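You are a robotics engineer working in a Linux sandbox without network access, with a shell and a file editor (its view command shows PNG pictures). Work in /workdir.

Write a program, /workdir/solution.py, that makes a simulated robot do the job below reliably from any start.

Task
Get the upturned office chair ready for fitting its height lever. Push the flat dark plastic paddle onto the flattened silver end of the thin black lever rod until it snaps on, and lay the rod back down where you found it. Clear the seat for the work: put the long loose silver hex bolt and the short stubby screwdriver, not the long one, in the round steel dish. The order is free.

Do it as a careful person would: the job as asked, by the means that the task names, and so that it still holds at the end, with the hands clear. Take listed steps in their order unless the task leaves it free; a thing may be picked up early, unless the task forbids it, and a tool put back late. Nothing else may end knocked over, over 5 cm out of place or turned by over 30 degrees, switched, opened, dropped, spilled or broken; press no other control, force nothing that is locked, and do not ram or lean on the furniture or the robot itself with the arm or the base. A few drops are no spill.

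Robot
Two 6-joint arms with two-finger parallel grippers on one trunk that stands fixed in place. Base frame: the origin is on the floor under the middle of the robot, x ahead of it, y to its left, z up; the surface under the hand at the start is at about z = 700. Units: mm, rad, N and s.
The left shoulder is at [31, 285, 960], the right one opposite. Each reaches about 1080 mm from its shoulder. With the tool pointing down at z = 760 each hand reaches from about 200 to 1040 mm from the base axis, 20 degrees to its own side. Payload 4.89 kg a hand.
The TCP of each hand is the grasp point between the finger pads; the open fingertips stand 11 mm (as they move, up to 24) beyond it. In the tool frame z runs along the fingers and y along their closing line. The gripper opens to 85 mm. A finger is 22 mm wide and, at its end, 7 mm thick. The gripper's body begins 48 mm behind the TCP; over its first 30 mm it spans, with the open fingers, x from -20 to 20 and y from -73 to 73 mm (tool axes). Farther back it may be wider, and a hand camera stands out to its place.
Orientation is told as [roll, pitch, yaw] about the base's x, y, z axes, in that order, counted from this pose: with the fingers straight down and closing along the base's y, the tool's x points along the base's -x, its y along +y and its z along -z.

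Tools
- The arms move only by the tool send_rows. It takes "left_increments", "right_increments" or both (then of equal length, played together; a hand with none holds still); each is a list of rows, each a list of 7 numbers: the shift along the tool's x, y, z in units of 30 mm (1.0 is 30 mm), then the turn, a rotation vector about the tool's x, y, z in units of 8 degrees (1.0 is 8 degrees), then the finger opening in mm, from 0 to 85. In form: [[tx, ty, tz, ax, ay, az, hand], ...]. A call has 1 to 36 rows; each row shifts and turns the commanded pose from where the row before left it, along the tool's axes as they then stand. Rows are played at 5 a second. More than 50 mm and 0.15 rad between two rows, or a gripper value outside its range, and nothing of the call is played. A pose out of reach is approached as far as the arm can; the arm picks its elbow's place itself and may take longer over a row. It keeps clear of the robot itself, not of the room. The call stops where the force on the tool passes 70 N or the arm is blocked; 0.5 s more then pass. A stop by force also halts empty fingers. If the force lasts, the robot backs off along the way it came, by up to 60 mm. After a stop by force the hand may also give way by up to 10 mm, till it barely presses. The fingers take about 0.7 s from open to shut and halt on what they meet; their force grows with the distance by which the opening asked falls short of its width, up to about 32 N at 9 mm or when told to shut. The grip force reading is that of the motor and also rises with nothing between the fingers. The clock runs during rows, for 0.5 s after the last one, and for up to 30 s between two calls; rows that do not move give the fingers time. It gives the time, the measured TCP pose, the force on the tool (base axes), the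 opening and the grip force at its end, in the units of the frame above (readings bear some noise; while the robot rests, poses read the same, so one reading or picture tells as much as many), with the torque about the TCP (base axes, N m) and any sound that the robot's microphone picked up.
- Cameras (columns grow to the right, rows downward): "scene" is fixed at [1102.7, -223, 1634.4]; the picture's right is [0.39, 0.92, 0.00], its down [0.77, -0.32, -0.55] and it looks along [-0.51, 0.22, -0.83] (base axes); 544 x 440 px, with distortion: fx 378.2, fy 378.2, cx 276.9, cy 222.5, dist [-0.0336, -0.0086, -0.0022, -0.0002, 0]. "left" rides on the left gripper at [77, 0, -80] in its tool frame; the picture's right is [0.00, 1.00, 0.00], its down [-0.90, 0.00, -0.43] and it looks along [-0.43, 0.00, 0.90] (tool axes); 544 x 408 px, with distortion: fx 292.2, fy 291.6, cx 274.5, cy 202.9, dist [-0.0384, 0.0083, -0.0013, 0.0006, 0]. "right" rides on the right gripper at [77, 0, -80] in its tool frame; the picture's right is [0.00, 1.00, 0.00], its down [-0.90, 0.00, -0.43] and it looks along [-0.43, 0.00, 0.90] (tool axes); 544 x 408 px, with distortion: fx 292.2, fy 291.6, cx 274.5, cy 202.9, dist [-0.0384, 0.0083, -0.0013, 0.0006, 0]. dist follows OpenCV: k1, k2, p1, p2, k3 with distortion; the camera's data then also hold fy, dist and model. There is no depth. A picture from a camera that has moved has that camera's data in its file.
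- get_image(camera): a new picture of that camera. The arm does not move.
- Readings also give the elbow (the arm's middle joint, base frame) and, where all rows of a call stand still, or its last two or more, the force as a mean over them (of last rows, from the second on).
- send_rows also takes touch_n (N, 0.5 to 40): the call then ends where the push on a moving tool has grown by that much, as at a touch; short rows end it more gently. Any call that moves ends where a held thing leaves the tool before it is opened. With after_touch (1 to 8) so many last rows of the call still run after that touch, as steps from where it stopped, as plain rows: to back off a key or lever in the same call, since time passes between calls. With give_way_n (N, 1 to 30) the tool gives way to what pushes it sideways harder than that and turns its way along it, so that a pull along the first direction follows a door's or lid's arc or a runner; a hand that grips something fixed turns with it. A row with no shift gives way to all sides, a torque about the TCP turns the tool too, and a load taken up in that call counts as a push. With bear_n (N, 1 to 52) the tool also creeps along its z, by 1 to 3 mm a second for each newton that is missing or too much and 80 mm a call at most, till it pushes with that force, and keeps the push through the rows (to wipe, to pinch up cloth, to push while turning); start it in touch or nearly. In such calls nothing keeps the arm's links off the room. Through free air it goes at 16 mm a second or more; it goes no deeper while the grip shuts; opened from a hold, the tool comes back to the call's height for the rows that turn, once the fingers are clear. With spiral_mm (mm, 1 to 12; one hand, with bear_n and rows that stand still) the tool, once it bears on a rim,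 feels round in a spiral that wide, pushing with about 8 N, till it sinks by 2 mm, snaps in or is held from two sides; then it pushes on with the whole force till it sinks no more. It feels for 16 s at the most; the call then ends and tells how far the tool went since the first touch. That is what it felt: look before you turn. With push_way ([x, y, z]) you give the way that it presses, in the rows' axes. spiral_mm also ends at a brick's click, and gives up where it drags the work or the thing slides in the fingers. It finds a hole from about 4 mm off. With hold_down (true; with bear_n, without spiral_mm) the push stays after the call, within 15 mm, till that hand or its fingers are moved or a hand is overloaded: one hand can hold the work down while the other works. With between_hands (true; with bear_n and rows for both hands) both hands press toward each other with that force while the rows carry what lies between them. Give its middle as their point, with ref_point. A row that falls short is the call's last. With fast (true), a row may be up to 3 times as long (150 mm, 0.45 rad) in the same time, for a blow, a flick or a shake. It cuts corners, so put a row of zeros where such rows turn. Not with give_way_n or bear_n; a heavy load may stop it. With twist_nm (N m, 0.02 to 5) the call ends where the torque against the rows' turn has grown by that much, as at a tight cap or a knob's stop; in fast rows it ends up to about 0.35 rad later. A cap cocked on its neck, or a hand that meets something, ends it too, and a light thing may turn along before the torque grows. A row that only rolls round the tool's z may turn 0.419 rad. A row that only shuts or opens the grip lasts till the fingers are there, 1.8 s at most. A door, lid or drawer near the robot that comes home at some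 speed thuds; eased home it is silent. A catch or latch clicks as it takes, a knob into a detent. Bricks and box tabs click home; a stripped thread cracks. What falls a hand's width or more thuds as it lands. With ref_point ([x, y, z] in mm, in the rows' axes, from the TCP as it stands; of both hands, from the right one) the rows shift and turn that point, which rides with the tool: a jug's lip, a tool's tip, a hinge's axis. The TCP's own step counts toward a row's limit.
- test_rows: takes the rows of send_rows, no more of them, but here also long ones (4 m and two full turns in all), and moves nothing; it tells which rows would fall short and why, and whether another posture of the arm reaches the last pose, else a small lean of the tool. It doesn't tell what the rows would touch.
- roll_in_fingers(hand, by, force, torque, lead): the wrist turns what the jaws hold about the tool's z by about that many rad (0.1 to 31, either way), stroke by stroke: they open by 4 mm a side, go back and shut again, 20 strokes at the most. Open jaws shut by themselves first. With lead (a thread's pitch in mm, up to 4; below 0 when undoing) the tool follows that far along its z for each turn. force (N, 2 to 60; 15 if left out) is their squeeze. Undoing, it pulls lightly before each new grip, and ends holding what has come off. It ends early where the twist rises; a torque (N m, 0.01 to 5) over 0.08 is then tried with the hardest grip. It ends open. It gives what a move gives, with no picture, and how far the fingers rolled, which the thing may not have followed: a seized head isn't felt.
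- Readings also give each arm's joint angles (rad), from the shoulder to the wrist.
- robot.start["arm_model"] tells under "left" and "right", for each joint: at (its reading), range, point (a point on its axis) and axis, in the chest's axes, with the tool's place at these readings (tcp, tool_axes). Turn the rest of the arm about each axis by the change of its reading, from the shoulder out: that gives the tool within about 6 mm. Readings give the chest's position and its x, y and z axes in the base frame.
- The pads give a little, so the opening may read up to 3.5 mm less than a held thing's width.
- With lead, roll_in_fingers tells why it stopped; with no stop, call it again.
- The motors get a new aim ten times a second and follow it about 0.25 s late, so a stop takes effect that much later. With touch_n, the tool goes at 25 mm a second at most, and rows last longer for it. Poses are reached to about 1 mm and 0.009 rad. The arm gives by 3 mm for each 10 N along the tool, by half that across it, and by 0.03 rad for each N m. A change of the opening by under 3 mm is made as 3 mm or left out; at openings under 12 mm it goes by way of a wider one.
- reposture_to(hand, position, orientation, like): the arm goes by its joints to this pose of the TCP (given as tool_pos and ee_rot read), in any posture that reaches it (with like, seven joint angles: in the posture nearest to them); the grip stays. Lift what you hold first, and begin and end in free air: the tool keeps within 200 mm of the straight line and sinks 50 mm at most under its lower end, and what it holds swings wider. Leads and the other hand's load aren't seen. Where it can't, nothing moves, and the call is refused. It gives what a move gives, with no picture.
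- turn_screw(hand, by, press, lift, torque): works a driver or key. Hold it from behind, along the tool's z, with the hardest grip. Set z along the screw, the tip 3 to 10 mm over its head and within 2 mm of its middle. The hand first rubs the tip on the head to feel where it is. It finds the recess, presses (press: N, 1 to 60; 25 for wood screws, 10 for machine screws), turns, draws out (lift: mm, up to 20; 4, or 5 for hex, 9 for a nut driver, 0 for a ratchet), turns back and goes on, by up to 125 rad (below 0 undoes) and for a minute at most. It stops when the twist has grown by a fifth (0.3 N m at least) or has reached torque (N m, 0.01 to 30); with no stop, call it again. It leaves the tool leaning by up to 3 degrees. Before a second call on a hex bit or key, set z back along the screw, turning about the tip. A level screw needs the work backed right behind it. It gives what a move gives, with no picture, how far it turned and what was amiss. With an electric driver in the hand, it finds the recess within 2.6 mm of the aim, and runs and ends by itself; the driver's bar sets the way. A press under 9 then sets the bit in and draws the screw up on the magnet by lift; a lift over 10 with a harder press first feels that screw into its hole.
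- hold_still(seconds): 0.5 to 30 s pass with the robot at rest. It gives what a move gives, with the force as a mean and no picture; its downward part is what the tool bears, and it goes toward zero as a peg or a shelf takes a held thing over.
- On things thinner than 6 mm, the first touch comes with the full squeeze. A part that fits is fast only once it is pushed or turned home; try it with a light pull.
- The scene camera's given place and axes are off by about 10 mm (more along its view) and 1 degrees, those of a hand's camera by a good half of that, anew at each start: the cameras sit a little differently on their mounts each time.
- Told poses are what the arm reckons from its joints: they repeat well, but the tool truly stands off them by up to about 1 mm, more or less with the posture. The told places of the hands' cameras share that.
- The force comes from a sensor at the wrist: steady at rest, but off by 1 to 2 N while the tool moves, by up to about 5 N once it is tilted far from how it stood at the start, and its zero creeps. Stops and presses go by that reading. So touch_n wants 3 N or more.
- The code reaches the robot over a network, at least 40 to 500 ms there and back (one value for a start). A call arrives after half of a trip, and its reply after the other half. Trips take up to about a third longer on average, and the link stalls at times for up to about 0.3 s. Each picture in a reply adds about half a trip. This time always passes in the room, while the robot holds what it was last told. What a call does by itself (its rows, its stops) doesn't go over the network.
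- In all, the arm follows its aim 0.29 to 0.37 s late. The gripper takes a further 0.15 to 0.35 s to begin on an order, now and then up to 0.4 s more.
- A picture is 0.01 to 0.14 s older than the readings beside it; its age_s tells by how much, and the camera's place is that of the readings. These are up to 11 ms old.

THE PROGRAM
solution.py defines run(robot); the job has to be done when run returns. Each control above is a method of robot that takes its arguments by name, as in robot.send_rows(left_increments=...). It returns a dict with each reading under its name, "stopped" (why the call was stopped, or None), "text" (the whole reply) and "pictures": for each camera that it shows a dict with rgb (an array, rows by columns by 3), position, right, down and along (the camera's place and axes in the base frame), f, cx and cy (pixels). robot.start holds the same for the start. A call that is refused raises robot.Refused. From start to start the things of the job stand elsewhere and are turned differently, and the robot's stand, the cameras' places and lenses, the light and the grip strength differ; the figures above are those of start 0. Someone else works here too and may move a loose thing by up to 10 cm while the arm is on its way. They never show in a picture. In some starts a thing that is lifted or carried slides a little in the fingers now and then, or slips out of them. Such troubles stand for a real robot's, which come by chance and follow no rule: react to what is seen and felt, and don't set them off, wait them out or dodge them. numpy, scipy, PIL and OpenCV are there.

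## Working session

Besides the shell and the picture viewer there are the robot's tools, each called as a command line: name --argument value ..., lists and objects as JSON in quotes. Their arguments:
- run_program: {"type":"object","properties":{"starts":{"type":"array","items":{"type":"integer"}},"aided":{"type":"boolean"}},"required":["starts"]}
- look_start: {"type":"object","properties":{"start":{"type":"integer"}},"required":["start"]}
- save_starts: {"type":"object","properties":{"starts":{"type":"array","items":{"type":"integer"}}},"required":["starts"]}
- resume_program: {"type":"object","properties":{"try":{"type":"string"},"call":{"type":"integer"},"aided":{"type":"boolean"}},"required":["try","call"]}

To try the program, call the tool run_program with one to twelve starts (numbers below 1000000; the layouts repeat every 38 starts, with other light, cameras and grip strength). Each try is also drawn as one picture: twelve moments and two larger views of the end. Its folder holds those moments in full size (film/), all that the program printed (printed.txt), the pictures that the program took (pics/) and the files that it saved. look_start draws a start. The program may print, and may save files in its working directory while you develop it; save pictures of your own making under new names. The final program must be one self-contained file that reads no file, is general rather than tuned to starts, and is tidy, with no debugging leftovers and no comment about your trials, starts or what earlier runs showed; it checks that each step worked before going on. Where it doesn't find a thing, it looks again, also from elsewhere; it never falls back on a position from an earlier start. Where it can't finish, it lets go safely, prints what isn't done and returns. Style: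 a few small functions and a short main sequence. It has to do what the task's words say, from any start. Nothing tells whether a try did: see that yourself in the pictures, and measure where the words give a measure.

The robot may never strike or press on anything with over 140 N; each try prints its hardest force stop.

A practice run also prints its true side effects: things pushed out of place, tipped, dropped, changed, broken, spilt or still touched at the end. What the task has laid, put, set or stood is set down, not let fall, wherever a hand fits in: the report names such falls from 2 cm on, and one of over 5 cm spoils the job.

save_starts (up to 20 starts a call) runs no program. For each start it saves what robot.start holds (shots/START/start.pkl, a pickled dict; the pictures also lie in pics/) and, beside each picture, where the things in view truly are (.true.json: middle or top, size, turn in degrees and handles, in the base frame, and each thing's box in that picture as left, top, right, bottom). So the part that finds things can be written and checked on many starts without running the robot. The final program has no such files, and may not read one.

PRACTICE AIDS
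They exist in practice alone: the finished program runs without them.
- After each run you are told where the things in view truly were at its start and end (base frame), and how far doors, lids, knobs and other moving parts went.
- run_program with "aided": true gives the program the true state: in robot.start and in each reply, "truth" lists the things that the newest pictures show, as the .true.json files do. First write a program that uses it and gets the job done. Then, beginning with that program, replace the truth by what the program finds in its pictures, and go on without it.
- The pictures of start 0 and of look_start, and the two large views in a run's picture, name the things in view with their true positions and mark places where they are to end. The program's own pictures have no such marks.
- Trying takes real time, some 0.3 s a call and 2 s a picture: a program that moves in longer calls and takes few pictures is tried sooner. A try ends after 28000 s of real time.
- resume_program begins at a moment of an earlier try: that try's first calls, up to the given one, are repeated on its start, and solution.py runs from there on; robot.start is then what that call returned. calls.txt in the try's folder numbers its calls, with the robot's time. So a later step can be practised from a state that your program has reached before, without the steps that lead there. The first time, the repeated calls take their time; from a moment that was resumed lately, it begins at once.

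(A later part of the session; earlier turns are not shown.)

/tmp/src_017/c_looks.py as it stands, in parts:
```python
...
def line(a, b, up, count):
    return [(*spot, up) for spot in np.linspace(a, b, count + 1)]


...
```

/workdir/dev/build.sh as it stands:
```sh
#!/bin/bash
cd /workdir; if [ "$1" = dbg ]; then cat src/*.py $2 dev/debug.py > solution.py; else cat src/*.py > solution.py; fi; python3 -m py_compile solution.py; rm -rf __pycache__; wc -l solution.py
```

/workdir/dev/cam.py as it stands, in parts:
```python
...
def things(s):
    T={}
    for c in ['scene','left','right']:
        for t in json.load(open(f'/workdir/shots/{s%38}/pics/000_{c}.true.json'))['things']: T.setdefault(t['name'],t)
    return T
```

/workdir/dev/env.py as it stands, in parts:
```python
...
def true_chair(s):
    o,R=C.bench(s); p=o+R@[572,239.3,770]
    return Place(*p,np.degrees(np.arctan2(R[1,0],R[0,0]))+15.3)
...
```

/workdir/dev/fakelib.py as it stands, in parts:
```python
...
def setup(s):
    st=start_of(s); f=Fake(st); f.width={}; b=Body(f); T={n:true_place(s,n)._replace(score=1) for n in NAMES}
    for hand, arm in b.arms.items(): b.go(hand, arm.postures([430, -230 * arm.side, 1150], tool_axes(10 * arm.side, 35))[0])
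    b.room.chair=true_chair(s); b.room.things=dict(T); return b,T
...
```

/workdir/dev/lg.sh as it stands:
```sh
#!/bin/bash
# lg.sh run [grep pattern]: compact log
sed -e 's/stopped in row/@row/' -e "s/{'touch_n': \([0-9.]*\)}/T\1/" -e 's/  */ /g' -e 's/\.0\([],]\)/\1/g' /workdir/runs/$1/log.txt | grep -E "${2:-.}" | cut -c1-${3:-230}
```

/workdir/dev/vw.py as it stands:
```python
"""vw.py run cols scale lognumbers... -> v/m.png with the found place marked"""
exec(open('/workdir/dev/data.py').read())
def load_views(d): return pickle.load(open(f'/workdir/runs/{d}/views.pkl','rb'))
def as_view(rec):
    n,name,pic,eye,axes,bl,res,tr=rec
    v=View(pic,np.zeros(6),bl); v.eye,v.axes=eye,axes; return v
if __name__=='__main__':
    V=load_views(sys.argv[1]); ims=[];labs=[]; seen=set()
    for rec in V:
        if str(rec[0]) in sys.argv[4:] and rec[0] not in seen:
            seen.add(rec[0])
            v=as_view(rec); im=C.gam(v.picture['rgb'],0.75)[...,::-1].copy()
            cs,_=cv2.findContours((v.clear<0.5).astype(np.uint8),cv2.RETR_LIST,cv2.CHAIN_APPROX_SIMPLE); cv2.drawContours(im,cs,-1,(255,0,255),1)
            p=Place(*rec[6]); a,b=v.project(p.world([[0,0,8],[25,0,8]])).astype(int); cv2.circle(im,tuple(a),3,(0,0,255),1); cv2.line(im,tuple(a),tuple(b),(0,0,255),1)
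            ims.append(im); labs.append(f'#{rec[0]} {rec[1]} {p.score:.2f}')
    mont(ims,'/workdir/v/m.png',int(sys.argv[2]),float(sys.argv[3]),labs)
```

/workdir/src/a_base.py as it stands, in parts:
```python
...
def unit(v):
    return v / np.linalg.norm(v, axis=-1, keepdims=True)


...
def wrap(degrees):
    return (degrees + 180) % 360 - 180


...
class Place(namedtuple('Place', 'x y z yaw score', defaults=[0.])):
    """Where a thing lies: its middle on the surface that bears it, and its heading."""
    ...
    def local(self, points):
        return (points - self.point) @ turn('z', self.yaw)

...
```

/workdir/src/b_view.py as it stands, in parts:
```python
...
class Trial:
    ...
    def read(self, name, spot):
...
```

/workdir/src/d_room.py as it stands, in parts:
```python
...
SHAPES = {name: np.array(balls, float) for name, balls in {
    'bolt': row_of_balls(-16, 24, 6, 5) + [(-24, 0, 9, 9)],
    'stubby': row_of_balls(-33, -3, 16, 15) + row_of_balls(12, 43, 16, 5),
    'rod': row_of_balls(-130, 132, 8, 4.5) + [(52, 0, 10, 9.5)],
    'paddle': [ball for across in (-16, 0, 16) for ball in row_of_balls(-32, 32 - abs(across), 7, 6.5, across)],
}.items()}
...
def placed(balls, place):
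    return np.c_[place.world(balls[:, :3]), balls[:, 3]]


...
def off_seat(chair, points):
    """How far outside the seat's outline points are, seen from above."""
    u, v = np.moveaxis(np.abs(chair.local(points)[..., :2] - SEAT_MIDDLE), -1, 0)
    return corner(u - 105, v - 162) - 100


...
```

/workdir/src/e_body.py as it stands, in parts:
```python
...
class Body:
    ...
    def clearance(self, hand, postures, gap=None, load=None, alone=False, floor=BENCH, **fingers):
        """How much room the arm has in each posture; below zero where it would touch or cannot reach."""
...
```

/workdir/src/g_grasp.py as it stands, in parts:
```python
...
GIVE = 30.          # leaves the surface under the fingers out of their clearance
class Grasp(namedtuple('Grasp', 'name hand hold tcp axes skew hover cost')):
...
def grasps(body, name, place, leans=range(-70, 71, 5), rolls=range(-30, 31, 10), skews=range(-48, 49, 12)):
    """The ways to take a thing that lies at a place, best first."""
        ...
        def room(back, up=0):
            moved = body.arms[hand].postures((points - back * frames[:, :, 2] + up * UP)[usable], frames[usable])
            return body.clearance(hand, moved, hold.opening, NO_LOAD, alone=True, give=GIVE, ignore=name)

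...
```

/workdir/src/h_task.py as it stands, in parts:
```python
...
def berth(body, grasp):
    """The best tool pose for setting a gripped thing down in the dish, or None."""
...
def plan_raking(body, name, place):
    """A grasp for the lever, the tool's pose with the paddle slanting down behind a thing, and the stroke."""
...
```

```bash
cd /workdir; cat > dev/mc3.py <<'E'
"""moved bolt: direct grasp, else rake then grasp"""
exec(open('/workdir/dev/fakelib.py').read())
np.set_printoptions(precision=0,suppress=True,linewidth=200)
k=int(sys.argv[1]); rng=np.random.default_rng(k+10); res=[]
for s in [15,18,20,22,23,26,27,30,31,32,35,37,14,17][k%2::2]:
    b,T=setup(s); chair=b.room.chair; name='bolt'; line=[]
    for rep in range(int(sys.argv[2])):
        b.room.things=dict(T)
        while True:
            r=rng.uniform(55,100); a=rng.uniform(0,2*np.pi); p=T[name]
            p=p._replace(x=p.x+r*np.cos(a),y=p.y+r*np.sin(a),yaw=p.yaw+rng.uniform(-14,14))
            balls=placed(SHAPES[name],p)
            if (off_seat(chair,balls[:,:3])<-25).all() and b.room.clearance(balls[None],give=GIVE,ignore=name)[0]>4: break
        p0=p; tag=''
        for stroke in range(3):
            b.room.things[name]=p
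            g=next((g for g in grasps(b,name,p)[:60] if berth(b,g)),None)
            if g: tag+=f'{g.cost:.0f}'; break
            if 'rod' in b.room.things: b.room.things['lever']=b.room.things.pop('rod'); del b.room.things['paddle']
            try: st=plan_raking(b,name,p)[3]
            except Stuck: tag+='X'; break
            tag+='r'; p=Place(*p.point+st-25*unit(st),p.yaw)
        line.append(tag); res.append((s,tuple(p0),tag))
    print(s,*line,flush=True)
pickle.dump(res,open(f'/tmp/mc3_{k}.pkl','wb'))
for s,p,tag in res:
    if not tag[-1].isdigit(): p=Place(*p); ch=true_chair(s); print(s,np.array(p[:4]),'local',ch.local(p.point)[:2],wrap(p.yaw-ch.yaw).round(),tag)
E
(python3 dev/mc3.py 1 24 > /tmp/m1.txt 2>&1 &); timeout 570 python3 dev/mc3.py 0 24; cat /tmp/m1.txt
```

```text
15 30 31 27 43 28 53 21 49 29 25 30 21 89 30 33 40 24 86 34 25 30 27 30 30
20 21 21 30 21 24 24 21 68 21 21 30 24 24 21 24 48 21 21 21 21 24 24 21 24
23 37 21 21 24 21 21 24 21 45 21 21 21 21 21 21 21 21 21 21 21 53 21 21 27
27 38 24 24 r26 71 28 24 24 r35 24 25 24 r26 24 24 24 24 24 r24 24 r24 r27 r24 r24
31 29 22 21 21 21 39 47 24 30 21 36 20 21 34 21 27 24 22 21 28 21 28 27 30
35 43 24 23 21 21 33 30 24 24 32 33 24 21 25 21 21 24 21 25 21 21 21 73 25
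14 35 17 32 21 17 17 77 20 24 96 21 21 71 21 21 17 71 17 21 21 19 27 17 37
18 43 112 105 30 39 53 43 X 33 30 21 70 85 41 89 33 46 r46 51 30 45 132 43 33
22 93 91 38 70 105 r39 69 92 53 87 51 21 24 56 24 56 72 r24 56 54 93 63 71 72
26 r39 25 40 27 26 27 26 26 26 63 25 26 r35 r27 r49 28 r36 29 40 35 r35 r27 r27 r39
30 r53 r53 53 r55 r49 98 r53 56 85 r53 49 56 60 60 53 49 53 r56 48 r53 51 r51 r53 53
```

```bash
cd /workdir; dev/build.sh dbg; sleep 45; cat /tmp/m1.txt | tail -6
```

```text
1497 solution.py
18 43 112 105 30 39 53 43 X 33 30 21 70 85 41 89 33 46 r46 51 30 45 132 43 33
22 93 91 38 70 105 r39 69 92 53 87 51 21 24 56 24 56 72 r24 56 54 93 63 71 72
26 r39 25 40 27 26 27 26 26 26 63 25 26 r35 r27 r49 28 r36 29 40 35 r35 r27 r27 r39
30 r53 r53 53 r55 r49 98 r53 56 85 r53 49 56 60 60 53 49 53 r56 48 r53 51 r51 r53 53
32 27 r34 29 21 27 r29 29 21 r29 24 24 29 27 24 r27 40 r29 r27 21 34 21 r27 24 29
37 17 38 21 30 30 53 86 17 17 30 46 30 17 21 33 30 30 99 53 r40 30 33 124 43
```

run_program --starts '[112,113,114,115,116,117,118,119,120,121,122,123]'

```text
start 112: the program ran to its end; ended at 338 s after 137 calls; force stops 0; side effects: none; picture: runs/026_start112/film.png
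truly, at the start (base frame, mm): height lever rod middle [536.0, -74.0, 708.0], turned -90.0 degrees; hex bolt middle [994.0, 352.0, 779.0], turned -168.0 degrees; steel parts dish middle [599.0, 288.0, 721.0], turned -31.0 degrees; stubby screwdriver middle [917.0, 150.0, 786.0], turned 171.0 degrees; castor middle [843.0, 240.0, 1229.0], turned -90.0 degrees; third castor wheel middle [843.0, 237.0, 1245.0], turned to -0.0 degrees (shut 0.0, open 360.0); worn castor middle [941.0, -74.0, 1229.0], turned -90.0 degrees; worn castor wheel middle [941.0, -77.0, 1245.0], turned to -0.0 degrees (shut 0.0, open 360.0); lever paddle middle [591.0, -250.0, 707.0], turned -90.0 degrees; sponge middle [745.0, -360.0, 716.0]; near left plate screw middle [1007.0, 246.0, 767.0], turned -75.0 degrees
truly, at the end (base frame, mm): height lever rod middle [538.0, -73.0, 708.0], turned -90.0 degrees; hex bolt middle [619.0, 283.0, 723.0], turned -137.0 degrees; steel parts dish middle [599.0, 288.0, 721.0], turned -31.0 degrees; stubby screwdriver middle [582.0, 286.0, 730.0], turned -90.0 degrees
truly, parts that move: third castor wheel turns from 0 (shut) to 360 (open) degrees: -0 at the start, -0 to -0 on the way, 0 at the end; worn castor wheel turns from 0 (shut) to 360 (open) degrees: -0 at the start, -0 to -0 on the way, -0 at the end; tool drawer slides from 0 (shut) to 330 (open) mm: 0 at the start, 0 to 0 on the way, 0 at the end; tilt tension knob turns from 0 (shut) to 2160 (open) degrees: 720 at the start, 720 to 720 on the way, 720 at the end; gas lift socket turns from 0 (shut) to 12 (open) degrees: -0 at the start, -0 to -0 on the way, -0 at the end; lever keeper screw turns from 0 (shut) to 1080 (open) degrees: 0 at the start, 0 to 0 on the way, 0 at the end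; keeper tab washer turns from 0 (shut) to 180 (open) degrees: -0 at the start, -0 to -0 on the way, -0 at the end; gas lift column slides from 0 (shut) to 100 (open) mm: 69.2 at the start, 69.2 to 69.4 on the way, 69.4 at the end

start 113: the program ran to its end; ended at 305 s after 138 calls; force stops 0; side effects: none; picture: runs/026_start113/film.png
truly, at the start (base frame, mm): height lever rod middle [586.0, -124.0, 708.0], turned -90.0 degrees; hex bolt middle [1004.0, 154.0, 779.0], turned 83.0 degrees; steel parts dish middle [712.0, 286.0, 721.0], turned -150.0 degrees; stubby screwdriver middle [984.0, 77.0, 786.0], turned 5.0 degrees; lever paddle middle [641.0, -300.0, 707.0], turned -90.0 degrees; castor middle [893.0, 190.0, 1229.0], turned -90.0 degrees; third castor wheel middle [893.0, 187.0, 1245.0], turned to -0.0 degrees (shut 0.0, open 360.0); sponge middle [795.0, -410.0, 716.0]
truly, at the end (base frame, mm): height lever rod middle [587.0, -125.0, 708.0], turned -90.0 degrees; hex bolt middle [730.0, 275.0, 723.0], turned 89.0 degrees; steel parts dish middle [712.0, 286.0, 721.0], turned -150.0 degrees; stubby screwdriver middle [693.0, 284.0, 730.0], turned 60.0 degrees
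truly, parts that move: third castor wheel turns from 0 (shut) to 360 (open) degrees: -0 at the start, -0 to -0 on the way, -0 at the end; tool drawer slides from 0 (shut) to 330 (open) mm: 0 at the start, 0 to 0 on the way, 0 at the end; worn castor wheel turns from 0 (shut) to 360 (open) degrees: -0 at the start, -0 to -0 on the way, -0 at the end; tilt tension knob turns from 0 (shut) to 2160 (open) degrees: 720 at the start, 720 to 720 on the way, 720 at the end; gas lift socket turns from 0 (shut) to 12 (open) degrees: -0 at the start, -0 to -0 on the way, -0 at the end; gas lift column slides from 0 (shut) to 100 (open) mm: 69.2 at the start, 69.2 to 69.4 on the way, 69.4 at the end; lever keeper screw turns from 0 (shut) to 1080 (open) degrees: 0 at the start, 0 to 0 on the way, 0 at the end; keeper tab washer turns from 0 (shut) to 180 (open) degrees: -0 at the start, -0 to -0 on the way, -0 at the end

start 114: the program ran to its end; ended at 318 s after 145 calls; force stops 0; side effects: none; picture: runs/026_start114/film.png
truly, at the start (base frame, mm): height lever rod middle [386.0, -124.0, 708.0], turned -90.0 degrees; hex bolt middle [845.0, 163.0, 779.0], turned 5.0 degrees; steel parts dish middle [470.0, 249.0, 721.0], turned 42.0 degrees; stubby screwdriver middle [976.0, -78.0, 786.0], turned -105.0 degrees; castor middle [693.0, 190.0, 1229.0], turned -90.0 degrees; third castor wheel middle [693.0, 187.0, 1245.0], turned to -0.0 degrees (shut 0.0, open 360.0); near left plate screw middle [857.0, 196.0, 767.0], turned -75.0 degrees; tilt tension knob middle [935.0, 197.0, 864.0], turned to 720.0 degrees (shut 0.0, open 2160.0); worn castor middle [791.0, -124.0, 1229.0], turned -90.0 degrees; worn castor wheel middle [791.0,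 -127.0, 1245.0], turned to -0.0 degrees (shut 0.0, open 360.0); gas lift socket middle [950.0, 143.0, 849.0], turned to -0.0 degrees (shut 0.0, open 12.0); gas lift column middle [958.0, 115.0, 1090.0], slid to 69.2 (shut 0.0, open 100.0); tilt mechanism middle [957.0, 120.0, 793.0], turned -75.0 degrees; five-star base middle [958.0, 115.0, 1168.0], turned to -0.0 degrees (shut 0.0, open 360.0); upturned chair seat middle [921.0, 129.0, 735.0], turned -75.0 degrees; lever paddle middle [441.0, -300.0, 707.0], turned -90.0 degrees
truly, at the end (base frame, mm): height lever rod middle [387.0, -124.0, 708.0], turned -90.0 degrees; hex bolt middle [484.0, 240.0, 720.0], turned 22.0 degrees; steel parts dish middle [470.0, 249.0, 721.0], turned 42.0 degrees; stubby screwdriver middle [457.0, 257.0, 730.0], turned -120.0 degrees; castor middle [693.0, 190.0, 1229.0], turned -90.0 degrees; third castor wheel middle [693.0, 187.0, 1245.0], turned to -0.0 degrees (shut 0.0, open 360.0)
truly, parts that move: third castor wheel turns from 0 (shut) to 360 (open) degrees: -0 at the start, -0 to -0 on the way, -0 at the end; tilt tension knob turns from 0 (shut) to 2160 (open) degrees: 720 at the start, 720 to 720 on the way, 720 at the end; worn castor wheel turns from 0 (shut) to 360 (open) degrees: -0 at the start, -0 to -0 on the way, 0 at the end; gas lift socket turns from 0 (shut) to 12 (open) degrees: -0 at the start, -0 to -0 on the way, -0 at the end; gas lift column slides from 0 (shut) to 100 (open) mm: 69.2 at the start, 69.2 to 69.4 on the way, 69.4 at the end; five-star base turns from 0 (shut) to 360 (open) degrees: -0 at the start, -0 to -0 on the way, -0 at the end; tool drawer slides from 0 (shut) to 330 (open) mm: 0 at the start, 0 to 0 on the way, 0 at the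 end; lever keeper screw turns from 0 (shut) to 1080 (open) degrees: 0 at the start, 0 to 0 on the way, 0 at the end

start 115: the program ran to its end; ended at 343 s after 157 calls; force stops 0; side effects: none; picture: runs/026_start115/film.png
truly, at the start (base frame, mm): height lever rod middle [586.0, -124.0, 708.0], turned -90.0 degrees; hex bolt middle [973.0, 184.0, 779.0], turned 13.0 degrees; steel parts dish middle [617.0, 241.0, 721.0], turned -94.0 degrees; stubby screwdriver middle [970.0, 88.0, 786.0], turned 153.0 degrees; castor middle [893.0, 190.0, 1229.0], turned -90.0 degrees; third castor wheel middle [893.0, 187.0, 1245.0], turned to -0.0 degrees (shut 0.0, open 360.0); lever paddle middle [641.0, -300.0, 707.0], turned -90.0 degrees; near left plate screw middle [1057.0, 196.0, 767.0], turned -75.0 degrees; tool drawer middle [667.0, 64.0, 591.0], slid to 0.0 (shut 0.0, open 330.0)
truly, at the end (base frame, mm): height lever rod middle [586.0, -125.0, 708.0], turned -90.0 degrees; hex bolt middle [636.0, 241.0, 723.0], turned 58.0 degrees; steel parts dish middle [617.0, 241.0, 721.0], turned -94.0 degrees; stubby screwdriver middle [600.0, 241.0, 730.0], turned -90.0 degrees
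truly, parts that move: third castor wheel turns from 0 (shut) to 360 (open) degrees: -0 at the start, -0 to -0 on the way, -0 at the end; tool drawer slides from 0 (shut) to 330 (open) mm: 0 at the start, 0 to 0 on the way, 0 at the end; worn castor wheel turns from 0 (shut) to 360 (open) degrees: -0 at the start, -0 to -0 on the way, -0 at the end; tilt tension knob turns from 0 (shut) to 2160 (open) degrees: 720 at the start, 720 to 720 on the way, 720 at the end; gas lift socket turns from 0 (shut) to 12 (open) degrees: -0 at the start, -0 to -0 on the way, -0 at the end; gas lift column slides from 0 (shut) to 100 (open) mm: 69.2 at the start, 69.2 to 69.4 on the way, 69.4 at the end; lever keeper screw turns from 0 (shut) to 1080 (open) degrees: 0 at the start, 0 to 0 on the way, 0 at the end; keeper tab washer turns from 0 (shut) to 180 (open) degrees: -0 at the start, -0 to -0 on the way, -0 at the end

start 116: the program ran to its end; ended at 332 s after 139 calls; force stops 0; side effects: none; picture: runs/026_start116/film.png
truly, at the start (base frame, mm): height lever rod middle [486.0, -74.0, 708.0], turned -90.0 degrees; hex bolt middle [984.0, 353.0, 779.0], turned -50.0 degrees; steel parts dish middle [472.0, 306.0, 721.0], turned -81.0 degrees; stubby screwdriver middle [946.0, 112.0, 786.0], turned 147.0 degrees; castor middle [793.0, 240.0, 1229.0], turned -90.0 degrees; third castor wheel middle [793.0, 237.0, 1245.0], turned to -0.0 degrees (shut 0.0, open 360.0); lever paddle middle [541.0, -250.0, 707.0], turned -90.0 degrees; sponge middle [695.0, -360.0, 716.0]; worn castor middle [891.0, -74.0, 1229.0], turned -90.0 degrees; worn castor wheel middle [891.0, -77.0, 1245.0], turned to -0.0 degrees (shut 0.0, open 360.0)
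truly, at the end (base frame, mm): height lever rod middle [486.0, -75.0, 708.0], turned -90.0 degrees; hex bolt middle [492.0, 304.0, 723.0], turned -121.0 degrees; steel parts dish middle [472.0, 306.0, 721.0], turned -81.0 degrees; stubby screwdriver middle [459.0, 305.0, 730.0], turned -90.0 degrees
truly, parts that move: third castor wheel turns from 0 (shut) to 360 (open) degrees: -0 at the start, -0 to -0 on the way, -0 at the end; worn castor wheel turns from 0 (shut) to 360 (open) degrees: -0 at the start, -0 to -0 on the way, -0 at the end; tool drawer slides from 0 (shut) to 330 (open) mm: 0 at the start, 0 to 0 on the way, 0 at the end; tilt tension knob turns from 0 (shut) to 2160 (open) degrees: 720 at the start, 720 to 720 on the way, 720 at the end; gas lift socket turns from 0 (shut) to 12 (open) degrees: -0 at the start, -0 to -0 on the way, -0 at the end; gas lift column slides from 0 (shut) to 100 (open) mm: 69.2 at the start, 69.2 to 69.4 on the way, 69.4 at the end; keeper tab washer turns from 0 (shut) to 180 (open) degrees: -0 at the start, -0 to -0 on the way, -0 at the end; lever keeper screw turns from 0 (shut) to 1080 (open) degrees: 0 at the start, 0 to 0 on the way, 0 at the end

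start 117: the program ran to its end; ended at 367 s after 167 calls; force stops 0; side effects: none; picture: runs/026_start117/film.png
truly, at the start (base frame, mm): height lever rod middle [536.0, -24.0, 708.0], turned -90.0 degrees; hex bolt middle [880.0, 380.0, 779.0], turned -39.0 degrees; steel parts dish middle [619.0, 180.0, 721.0], turned -49.0 degrees; stubby screwdriver middle [1011.0, 167.0, 786.0], turned 38.0 degrees; castor middle [843.0, 290.0, 1229.0], turned -90.0 degrees; third castor wheel middle [843.0, 287.0, 1245.0], turned to -0.0 degrees (shut 0.0, open 360.0); lever paddle middle [591.0, -200.0, 707.0], turned -90.0 degrees; worn castor middle [941.0, -24.0, 1229.0], turned -90.0 degrees; worn castor wheel middle [941.0, -27.0, 1245.0], turned to -0.0 degrees (shut 0.0, open 360.0)
truly, at the end (base frame, mm): height lever rod middle [536.0, -23.0, 708.0], turned -90.0 degrees; hex bolt middle [641.0, 187.0, 723.0], turned -105.0 degrees; steel parts dish middle [619.0, 180.0, 721.0], turned -49.0 degrees; stubby screwdriver middle [602.0, 184.0, 730.0], turned -60.0 degrees
truly, parts that move: third castor wheel turns from 0 (shut) to 360 (open) degrees: -0 at the start, -0 to -0 on the way, -0 at the end; worn castor wheel turns from 0 (shut) to 360 (open) degrees: -0 at the start, -0 to -0 on the way, -0 at the end; tool drawer slides from 0 (shut) to 330 (open) mm: 0 at the start, 0 to 0 on the way, 0 at the end; tilt tension knob turns from 0 (shut) to 2160 (open) degrees: 720 at the start, 720 to 720 on the way, 720 at the end; gas lift socket turns from 0 (shut) to 12 (open) degrees: -0 at the start, -0 to -0 on the way, -0 at the end; gas lift column slides from 0 (shut) to 100 (open) mm: 69.2 at the start, 69.2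 to 69.4 on the way, 69.4 at the end; lever keeper screw turns from 0 (shut) to 1080 (open) degrees: 0 at the start, 0 to 0 on the way, 0 at the end; keeper tab washer turns from 0 (shut) to 180 (open) degrees: -0 at the start, -0 to -0 on the way, -0 at the end

start 118: the program ran to its end; ended at 347 s after 138 calls; force stops 0; side effects: none; picture: runs/026_start118/film.png
truly, at the start (base frame, mm): height lever rod middle [536.0, -74.0, 708.0], turned -90.0 degrees; hex bolt middle [946.0, 194.0, 779.0], turned 105.0 degrees; steel parts dish middle [527.0, 179.0, 721.0], turned 2.0 degrees; stubby screwdriver middle [964.0, 61.0, 786.0], turned -165.0 degrees; castor middle [843.0, 240.0, 1229.0], turned -90.0 degrees; third castor wheel middle [843.0, 237.0, 1245.0], turned to -0.0 degrees (shut 0.0, open 360.0); sponge middle [745.0, -360.0, 716.0]; lever paddle middle [591.0, -250.0, 707.0], turned -90.0 degrees; worn castor middle [941.0, -74.0, 1229.0], turned -90.0 degrees; worn castor wheel middle [941.0, -77.0, 1245.0], turned to -0.0 degrees (shut 0.0, open 360.0); cross-head screwdriver middle [1003.0, -244.0, 711.0], turned -22.0 degrees
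truly, at the end (base frame, mm): height lever rod middle [536.0, -74.0, 708.0], turned -90.0 degrees; hex bolt middle [545.0, 170.0, 723.0], turned 103.0 degrees; steel parts dish middle [527.0, 179.0, 721.0], turned 2.0 degrees; stubby screwdriver middle [512.0, 177.0, 730.0], turned -61.0 degrees
truly, parts that move: third castor wheel turns from 0 (shut) to 360 (open) degrees: -0 at the start, -0 to -0 on the way, -0 at the end; worn castor wheel turns from 0 (shut) to 360 (open) degrees: -0 at the start, -0 to -0 on the way, -0 at the end; tool drawer slides from 0 (shut) to 330 (open) mm: 0 at the start, 0 to 0 on the way, 0 at the end; parts drawer slides from 0 (shut) to 330 (open) mm: 0 at the start, 0 to 0 on the way, 0 at the end; tilt tension knob turns from 0 (shut) to 2160 (open) degrees: 720 at the start, 720 to 720 on the way, 720 at the end; gas lift socket turns from 0 (shut) to 12 (open) degrees: -0 at the start, -0 to -0 on the way, -0 at the end; gas lift column slides from 0 (shut) to 100 (open) mm: 69.2 at the start, 69.2 to 69.4 on the way, 69.4 at the end; lever keeper screw turns from 0 (shut) to 1080 (open) degrees: 0 at the start, 0 to 0 on the way, 0 at the end

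start 119: the program ran to its end; ended at 379 s after 161 calls; force stops 0; side effects: none; picture: runs/026_start119/film.png
truly, at the start (base frame, mm): height lever rod middle [486.0, -24.0, 708.0], turned -90.0 degrees; hex bolt middle [937.0, 251.0, 779.0], turned -28.0 degrees; steel parts dish middle [547.0, 376.0, 721.0], turned -56.0 degrees; stubby screwdriver middle [1046.0, 31.0, 786.0], turned -102.0 degrees; castor middle [793.0, 290.0, 1229.0], turned -90.0 degrees; third castor wheel middle [793.0, 287.0, 1245.0], turned to -0.0 degrees (shut 0.0, open 360.0); lever paddle middle [541.0, -200.0, 707.0], turned -90.0 degrees; worn castor middle [891.0, -24.0, 1229.0], turned -90.0 degrees; worn castor wheel middle [891.0, -27.0, 1245.0], turned to -0.0 degrees (shut 0.0, open 360.0); sponge middle [695.0, -310.0, 716.0]; near left plate screw middle [957.0, 296.0, 767.0], turned -75.0 degrees; tilt tension knob middle [1035.0, 297.0, 864.0], turned to 720.0 degrees (shut 0.0, open 2160.0)
truly, at the end (base frame, mm): height lever rod middle [487.0, -26.0, 708.0], turned -90.0 degrees; hex bolt middle [555.0, 358.0, 723.0], turned 28.0 degrees; steel parts dish middle [547.0, 376.0, 721.0], turned -56.0 degrees; stubby screwdriver middle [554.0, 388.0, 731.0], turned -114.0 degrees; castor middle [793.0, 290.0, 1229.0], turned -90.0 degrees
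truly, parts that move: third castor wheel turns from 0 (shut) to 360 (open) degrees: -0 at the start, -0 to -0 on the way, -0 at the end; worn castor wheel turns from 0 (shut) to 360 (open) degrees: -0 at the start, -0 to -0 on the way, 0 at the end; tilt tension knob turns from 0 (shut) to 2160 (open) degrees: 720 at the start, 720 to 720 on the way, 720 at the end; tool drawer slides from 0 (shut) to 330 (open) mm: 0 at the start, 0 to 0 on the way, 0 at the end; gas lift socket turns from 0 (shut) to 12 (open) degrees: -0 at the start, -0 to -0 on the way, -0 at the end; gas lift column slides from 0 (shut) to 100 (open) mm: 69.2 at the start, 69.2 to 69.4 on the way, 69.4 at the end; keeper tab washer turns from 0 (shut) to 180 (open) degrees: -0 at the start, -0 to -0 on the way, -0 at the end; lever keeper screw turns from 0 (shut) to 1080 (open) degrees: 0 at the start, 0 to 0 on the way, 0 at the end

start 120: the program ran to its end; ended at 340 s after 139 calls; force stops 0; side effects: none; picture: runs/026_start120/film.png
truly, at the start (base frame, mm): height lever rod middle [336.0, -174.0, 708.0], turned -90.0 degrees; hex bolt middle [752.0, 168.0, 779.0], turned 38.0 degrees; steel parts dish middle [361.0, 96.0, 721.0], turned 143.0 degrees; stubby screwdriver middle [961.0, -73.0, 786.0], turned 28.0 degrees; castor middle [642.0, 140.0, 1229.0], turned -90.0 degrees; third castor wheel middle [642.0, 137.0, 1245.0], turned to -0.0 degrees (shut 0.0, open 360.0); worn castor middle [741.0, -174.0, 1229.0], turned -90.0 degrees; worn castor wheel middle [741.0, -177.0, 1245.0], turned to -0.0 degrees (shut 0.0, open 360.0); near left plate screw middle [807.0, 146.0, 767.0], turned -75.0 degrees; tilt tension knob middle [885.0, 147.0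, 864.0], turned to 720.0 degrees (shut 0.0, open 2160.0); lever paddle middle [391.0, -350.0, 707.0], turned -90.0 degrees; gas lift socket middle [900.0, 93.0, 849.0], turned to -0.0 degrees (shut 0.0, open 12.0); gas lift column middle [908.0, 65.0, 1090.0], slid to 69.2 (shut 0.0, open 100.0); sponge middle [545.0, -460.0, 716.0]; lever keeper screw middle [866.0, 36.0, 792.0], turned to 0.0 degrees (shut 0.0, open 1080.0); keeper tab washer middle [869.0, 39.0, 789.0], turned to -0.0 degrees (shut 0.0, open 180.0)
truly, at the end (base frame, mm): height lever rod middle [336.0, -175.0, 708.0], turned -90.0 degrees; hex bolt middle [381.0, 95.0, 723.0], turned 58.0 degrees; steel parts dish middle [361.0, 96.0, 721.0], turned 143.0 degrees; stubby screwdriver middle [345.0, 107.0, 730.0], turned -90.0 degrees; castor middle [642.0, 140.0, 1229.0], turned -90.0 degrees; third castor wheel middle [642.0, 137.0, 1245.0], turned to -0.0 degrees (shut 0.0, open 360.0)
truly, parts that move: third castor wheel turns from 0 (shut) to 360 (open) degrees: -0 at the start, -0 to -0 on the way, -0 at the end; worn castor wheel turns from 0 (shut) to 360 (open) degrees: -0 at the start, -0 to -0 on the way, -0 at the end; tilt tension knob turns from 0 (shut) to 2160 (open) degrees: 720 at the start, 720 to 720 on the way, 720 at the end; gas lift socket turns from 0 (shut) to 12 (open) degrees: -0 at the start, -0 to -0 on the way, -0 at the end; gas lift column slides from 0 (shut) to 100 (open) mm: 69.2 at the start, 69.2 to 69.4 on the way, 69.4 at the end; lever keeper screw turns from 0 (shut) to 1080 (open) degrees: 0 at the start, 0 to 0 on the way, 0 at the end; keeper tab washer turns from 0 (shut) to 180 (open) degrees: -0 at the start, -0 to -0 on the way, -0 at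 the end; tool drawer slides from 0 (shut) to 330 (open) mm: 0 at the start, 0 to 0 on the way, 0 at the end

start 121: the program ran to its end; ended at 332 s after 150 calls; force stops 0; side effects: none; picture: runs/026_start121/film.png
truly, at the start (base frame, mm): height lever rod middle [536.0, -24.0, 708.0], turned -90.0 degrees; hex bolt middle [936.0, 385.0, 779.0], turned 109.0 degrees; steel parts dish middle [677.0, 182.0, 721.0], turned 117.0 degrees; stubby screwdriver middle [979.0, 107.0, 786.0], turned 120.0 degrees; castor middle [842.0, 290.0, 1229.0], turned -90.0 degrees; third castor wheel middle [842.0, 287.0, 1245.0], turned to -0.0 degrees (shut 0.0, open 360.0); lever paddle middle [591.0, -200.0, 707.0], turned -90.0 degrees; tool drawer middle [617.0, 164.0, 591.0], slid to 0.0 (shut 0.0, open 330.0); sponge middle [745.0, -310.0, 716.0]
truly, at the end (base frame, mm): height lever rod middle [540.0, -25.0, 708.0], turned -90.0 degrees; hex bolt middle [692.0, 191.0, 723.0], turned 90.0 degrees; steel parts dish middle [677.0, 182.0, 721.0], turned 117.0 degrees; stubby screwdriver middle [664.0, 193.0, 730.0], turned 61.0 degrees
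truly, parts that move: third castor wheel turns from 0 (shut) to 360 (open) degrees: -0 at the start, -0 to -0 on the way, -0 at the end; tool drawer slides from 0 (shut) to 330 (open) mm: 0 at the start, 0 to 0 on the way, 0 at the end; worn castor wheel turns from 0 (shut) to 360 (open) degrees: -0 at the start, -0 to -0 on the way, -0 at the end; tilt tension knob turns from 0 (shut) to 2160 (open) degrees: 720 at the start, 720 to 720 on the way, 720 at the end; gas lift socket turns from 0 (shut) to 12 (open) degrees: -0 at the start, -0 to -0 on the way, -0 at the end; gas lift column slides from 0 (shut) to 100 (open) mm: 69.2 at the start, 69.2 to 69.4 on the way, 69.4 at the end; lever keeper screw turns from 0 (shut) to 1080 (open) degrees: 0 at the start, 0 to 0 on the way, 0 at the end; keeper tab washer turns from 0 (shut) to 180 (open) degrees: -0 at the start, -0 to -0 on the way, -0 at the end

start 122: the program ran to its end; ended at 296 s after 135 calls; force stops 0; side effects: none; picture: runs/026_start122/film.png
truly, at the start (base frame, mm): height lever rod middle [536.0, -74.0, 708.0], turned -90.0 degrees; hex bolt middle [984.0, 293.0, 779.0], turned -75.0 degrees; steel parts dish middle [643.0, 36.0, 721.0], turned 175.0 degrees; stubby screwdriver middle [1011.0, 150.0, 786.0], turned -51.0 degrees; lever paddle middle [591.0, -250.0, 707.0], turned -90.0 degrees; castor middle [843.0, 240.0, 1229.0], turned -90.0 degrees; third castor wheel middle [843.0, 237.0, 1245.0], turned to -0.0 degrees (shut 0.0, open 360.0); sponge middle [745.0, -360.0, 716.0]
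truly, at the end (base frame, mm): height lever rod middle [538.0, -75.0, 708.0], turned -90.0 degrees; hex bolt middle [662.0, 46.0, 723.0], turned -92.0 degrees; steel parts dish middle [643.0, 36.0, 721.0], turned 175.0 degrees; stubby screwdriver middle [629.0, 29.0, 730.0], turned -64.0 degrees
truly, parts that move: third castor wheel turns from 0 (shut) to 360 (open) degrees: -0 at the start, -0 to -0 on the way, -0 at the end; tool drawer slides from 0 (shut) to 330 (open) mm: 0 at the start, 0 to 0 on the way, 0 at the end; worn castor wheel turns from 0 (shut) to 360 (open) degrees: -0 at the start, -0 to -0 on the way, -0 at the end; tilt tension knob turns from 0 (shut) to 2160 (open) degrees: 720 at the start, 720 to 720 on the way, 720 at the end; gas lift socket turns from 0 (shut) to 12 (open) degrees: -0 at the start, -0 to -0 on the way, -0 at the end; gas lift column slides from 0 (shut) to 100 (open) mm: 69.2 at the start, 69.2 to 69.4 on the way, 69.4 at the end; lever keeper screw turns from 0 (shut) to 1080 (open) degrees: 0 at the start, 0 to 0 on the way, 0 at the end; keeper tab washer turns from 0 (shut) to 180 (open) degrees: -0 at the start, -0 to -0 on the way, -0 at the end

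start 123: the program ran to its end; ended at 2161 s after 788 calls; force stops 0; side effects: height lever was pushed out of place; picture: runs/026_start123/film.png
truly, at the start (base frame, mm): height lever rod middle [397.0, -8.0, 708.0], turned -135.0 degrees; hex bolt middle [868.0, -54.0, 779.0], turned -148.0 degrees; steel parts dish middle [792.0, 215.0, 721.0], turned -153.0 degrees; stubby screwdriver middle [968.0, -424.0, 786.0], turned -23.0 degrees; worn castor middle [684.0, -293.0, 1229.0], turned -135.0 degrees; worn castor wheel middle [682.0, -296.0, 1245.0], turned to -0.0 degrees (shut 0.0, open 360.0); cross-head screwdriver middle [608.0, -457.0, 711.0], turned -67.0 degrees; sponge middle [343.0, -357.0, 716.0]; lever paddle middle [312.0, -171.0, 707.0], turned -135.0 degrees; castor middle [836.0, -1.0, 1229.0], turned -135.0 degrees; third castor wheel middle [834.0, -4.0, 1245.0], turned to -0.0 degrees (shut 0.0, open 360.0); tool drawer middle [588.0, 69.0, 591.0], slid to 0.0 (shut 0.0, open 330.0); near right plate screw middle [858.0, -288.0, 767.0], turned -120.0 degrees
truly, at the end (base frame, mm): height lever rod middle [433.0, -193.0, 708.0], turned -155.0 degrees; hex bolt middle [806.0, 201.0, 723.0], turned -167.0 degrees; steel parts dish middle [792.0, 215.0, 721.0], turned -153.0 degrees; stubby screwdriver middle [780.0, 226.0, 730.0], turned -1.0 degrees; worn castor wheel middle [682.0, -296.0, 1245.0], turned to 0.0 degrees (shut 0.0, open 360.0); worn castor middle [684.0, -293.0, 1229.0], turned -135.0 degrees
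truly, parts that move: worn castor wheel turns from 0 (shut) to 360 (open) degrees: -0 at the start, -0 to -0 on the way, 0 at the end; third castor wheel turns from 0 (shut) to 360 (open) degrees: -0 at the start, -0 to -0 on the way, -0 at the end; tool drawer slides from 0 (shut) to 330 (open) mm: 0 at the start, 0 to 0 on the way, 0 at the end; lever keeper screw turns from 0 (shut) to 1080 (open) degrees: 0 at the start, 0 to 0 on the way, 0 at the end; keeper tab washer turns from 0 (shut) to 180 (open) degrees: -0 at the start, -0 to -0 on the way, -0 at the end; gas lift socket turns from 0 (shut) to 12 (open) degrees: -0 at the start, -0 to -0 on the way, -0 at the end; gas lift column slides from 0 (shut) to 100 (open) mm: 69.2 at the start, 69.2 to 69.4 on the way, 69.4 at the end; tilt tension knob turns from 0 (shut) to 2160 (open) degrees: 720 at the start, 720 to 720 on the way, 720 at the end
```

```bash
cd /workdir; for s in 112 113 114 115 116 117 118 119 120 121 122; do echo "$s: $(dev/lg.sh 026_start$s 'PRINT|pushed|fast' 90 | tr '\n' '|')"; done; dev/lg.sh 026_start123 '.' 170 | sed -n '/PICK stubby/,$p' | grep -E 'PICK|PRINT|PUSH|plan|left the tool|pushed|fast|bear_n|sight (rod|paddle|lever) r130' | head -70
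```

```text
112: pushed True|fast True|PRINT Done.|
113: pushed True|fast True|PRINT Done.|
114: pushed True|fast True|PRINT Done.|
115: PRINT Trouble: the bolt does not sit between the fingers.|pushed True|fast True|PRINT Done.|
116: pushed True|fast True|PRINT Done.|
117: PRINT Trouble: the bolt has moved.|pushed True|fast True|PRINT Done.|
118: pushed True|fast True|PRINT Done.|
119: pushed True|fast True|PRINT Done.|
120: pushed True|fast True|PRINT Done.|
121: pushed True|fast True|PRINT Done.|
122: pushed True|fast True|PRINT Done.|
#70 PICK stubby right tilt35 roll0 sk0 (-20, 15, 32, 52, 0, 0.0) hv90 c17
 #91 sight paddle r130 (371,-307.4,700 y-36.1 s0.44) 
 #96 sight paddle r130 (807.8,375.6,700 y140.5 s0.66) 
 #98 sight paddle r130 (825.2,396.5,700 y-46.7 s0.62) 
 #103 sight rod r130 (397.1,-5.7,700 y-45.1 s0.88) 
plan right [ 30. -60. 45. -20.] depth None
#103 PICK rod right tilt0 roll0 sk0 (-20, 7.2, 8, 30, 0, 0.0) hv90 c2
#111 PICK paddle left tilt0 roll0 sk0 (-12, 7, 46, 66, 0, 0.0) hv90 c3
PRINT Trouble: the paddle has moved.
 #125 sight paddle r130 (853.4,344.6,700 y-50.5 s0.73) 
 #127 sight paddle r130 (901,352.2,700 y-54.0 s0.63) 
 #129 sight paddle r130 (928.6,323.5,700 y-56.0 s0.62) 
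 #132 sight rod r130 (436,-193.9,700 y-64.4 s0.93) 
plan right [-138.3 -0.5 45. -0.6] depth None
#132 PICK rod right tilt0 roll0 sk0 (-20, 7.2, 8, 30, 0, 0.0) hv90 c3
#140 PICK paddle left tilt0 roll0 sk0 (-12, 7, 46, 66, 0, 11.126942428498758) hv90 c14
PRINT Trouble: the paddle has moved.
 #154 sight paddle r130 (932.6,270.6,700 y-43.3 s0.68) 
 #156 sight paddle r130 (937.5,307.3,700 y142.3 s0.60) 
 #159 sight rod r130 (434.4,-190.7,700 y-64.7 s0.94) 
plan right [-134.7 -1.2 45. -0.4] depth None
#159 PICK rod right tilt0 roll0 sk0 (-20, 7.2, 8, 30, 0, 0.0) hv90 c3
#167 PICK paddle left tilt0 roll0 sk0 (-12, 7, 46, 66, 0, 1.8975562687771372) hv90 c6
PRINT Trouble: the paddle does not sit between the fingers.
 #187 sight paddle r130 (940.2,263,700 y137.7 s0.64) 
 #189 sight paddle r130 (926.5,320.8,700 y-52.6 s0.63) 
 #191 sight paddle r130 (916.6,321.6,700 y-54.4 s0.65) 
 #194 sight rod r130 (434.4,-191.4,700 y-64.9 s0.94) 
plan right [-135.5 -1.2 45. -0.2] depth None
#194 PICK rod right tilt0 roll0 sk0 (-20, 7.2, 8, 30, 0, 0.0) hv90 c3
#202 PICK paddle left tilt0 roll0 sk0 (-12, 7, 46, 66, 0, 31.2012132789649) hv90 c35
PRINT Trouble: the paddle does not sit between the fingers.
 #222 sight paddle r130 (926.7,275.1,700 y-48.5 s0.64) 
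 #224 sight paddle r130 (918.6,324.1,700 y-52.1 s0.65) 
 #226 sight paddle r130 (910.8,327.2,700 y-56.0 s0.62) 
 #229 sight rod r130 (431.6,-192.1,700 y-64.6 s0.93) 
plan right [-134.8 2.3 45. -0.5] depth None
#229 PICK rod right tilt0 roll0 sk0 (-20, 7.2, 8, 30, 0, 0.0) hv90 c3
#237 PICK paddle left tilt0 roll0 sk0 (-12, 7, 46, 66, 0, 36.649010143377964) hv90 c40
PRINT Trouble: the paddle does not sit between the fingers.
 #257 sight paddle r130 (922.7,276,700 y-48.1 s0.68) 
 #259 sight paddle r130 (928.7,313.2,700 y141.1 s0.58) 
 #262 sight rod r130 (433.6,-192.8,700 y-64.7 s0.93) 
plan right [-136.3 0.5 45. -0.4] depth None
#262 PICK rod right tilt0 roll0 sk0 (-20, 7.2, 8, 30, 0, 0.0) hv90 c3
#270 PICK paddle left tilt0 roll0 sk0 (-12, 7, 46, 66, 0, 21.085379810969243) hv90 c25
PRINT Trouble: the paddle does not sit between the fingers.
 #290 sight paddle r130 (932.2,266.6,700 y-46.5 s0.66) 
 #292 sight paddle r130 (922.1,321.3,700 y-50.5 s0.64) 
 #294 sight paddle r130 (907.2,329.7,700 y-52.7 s0.67) 
 #297 sight rod r130 (434.8,-192.3,700 y-64.7 s0.93) 
plan right [-136.4 -0.7 45. -0.4] depth None
#297 PICK rod right tilt0 roll0 sk0 (-20, 7.2, 8, 30, 0, 0.0) hv90 c3
#305 PICK paddle left tilt0 roll0 sk0 (-12, 7, 46, 66, 0, 37.159558670365456) hv90 c40
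PRINT Trouble: the paddle does not sit between the fingers.
 #325 sight paddle r130 (921.3,278.9,700 y-46.8 s0.69) 
 #327 sight paddle r130 (914.3,326.7,700 y-51.8 s0.65) 
 #329 sight paddle r130 (903.9,334.6,700 y-59.0 s0.66) 
 #332 sight rod r130 (433.8,-191.4,700 y-64.7 s0.93) 
plan right [-135.2 -0.2 45. -0.4] depth None
#332 PICK rod right tilt0 roll0 sk0 (-20, 7.2, 8, 30, 0, 0.0) hv90 c3
#340 PICK paddle left tilt0 roll0 sk0 (-12, 7, 46, 66, 0, 12.019365267829908) hv90 c15
PRINT Trouble: the paddle does not sit between the fingers.
 #360 sight paddle r130 (920.4,282.9,700 y-52.2 s0.65) 
 #362 sight paddle r130 (912.8,331.2,700 y-51.3 s0.64) 
 #364 sight paddle r130 (899.7,337.2,700 y-52.8 s0.69) 
 #367 sight rod r130 (434.6,-192.6,700 y-64.9 s0.94) 
plan right [-136.6 -0.9 45. -0.2] depth None
#367 PICK rod right tilt0 roll0 sk0 (-20, 7.2, 8, 30, 0, 0.0) hv90 c3
#375 PICK paddle left tilt0 roll0 sk0 (-12, 7, 46, 66, 0, 11.397292135533064) hv90 c15
```

View /workdir/runs/026_start123/film.png

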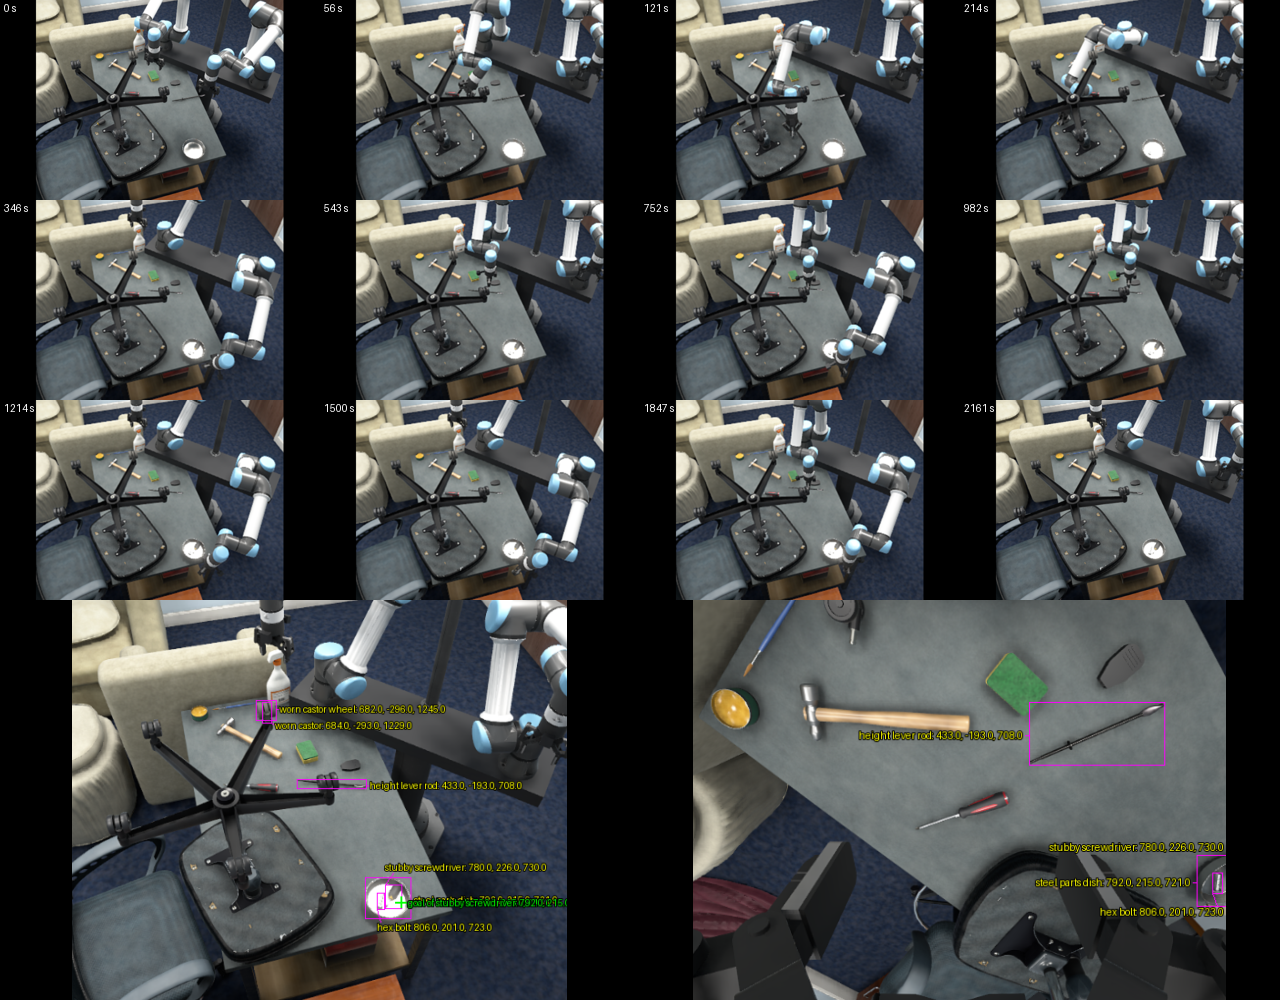

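```bash
cd /workdir; dev/lg.sh 026_start123 '#(8[5-9]|9[0-9]|10[0-3]) sight' 120; python3 dev/vw.py 026_start123 3 0.8 89 91 92 93 94 96 98 125 127
```

```text
 #87 sight stubby r130 (780.1,225.9,714 y-0.9 s0.99) 
 #89 sight paddle r260 (379.8,-321.3,700 y-54.3 s0.57) 
 #91 sight paddle r130 (371,-307.4,700 y-36.1 s0.44) 
 #94 sight paddle r260 (771.6,404.6,700 y-139.8 s0.63) 
 #96 sight paddle r130 (807.8,375.6,700 y140.5 s0.66) 
 #98 sight paddle r130 (825.2,396.5,700 y-46.7 s0.62) 
 #101 sight rod r260 (396.4,-6.8,700 y-44.9 s0.82) 
 #103 sight rod r130 (397.1,-5.7,700 y-45.1 s0.88) 
```

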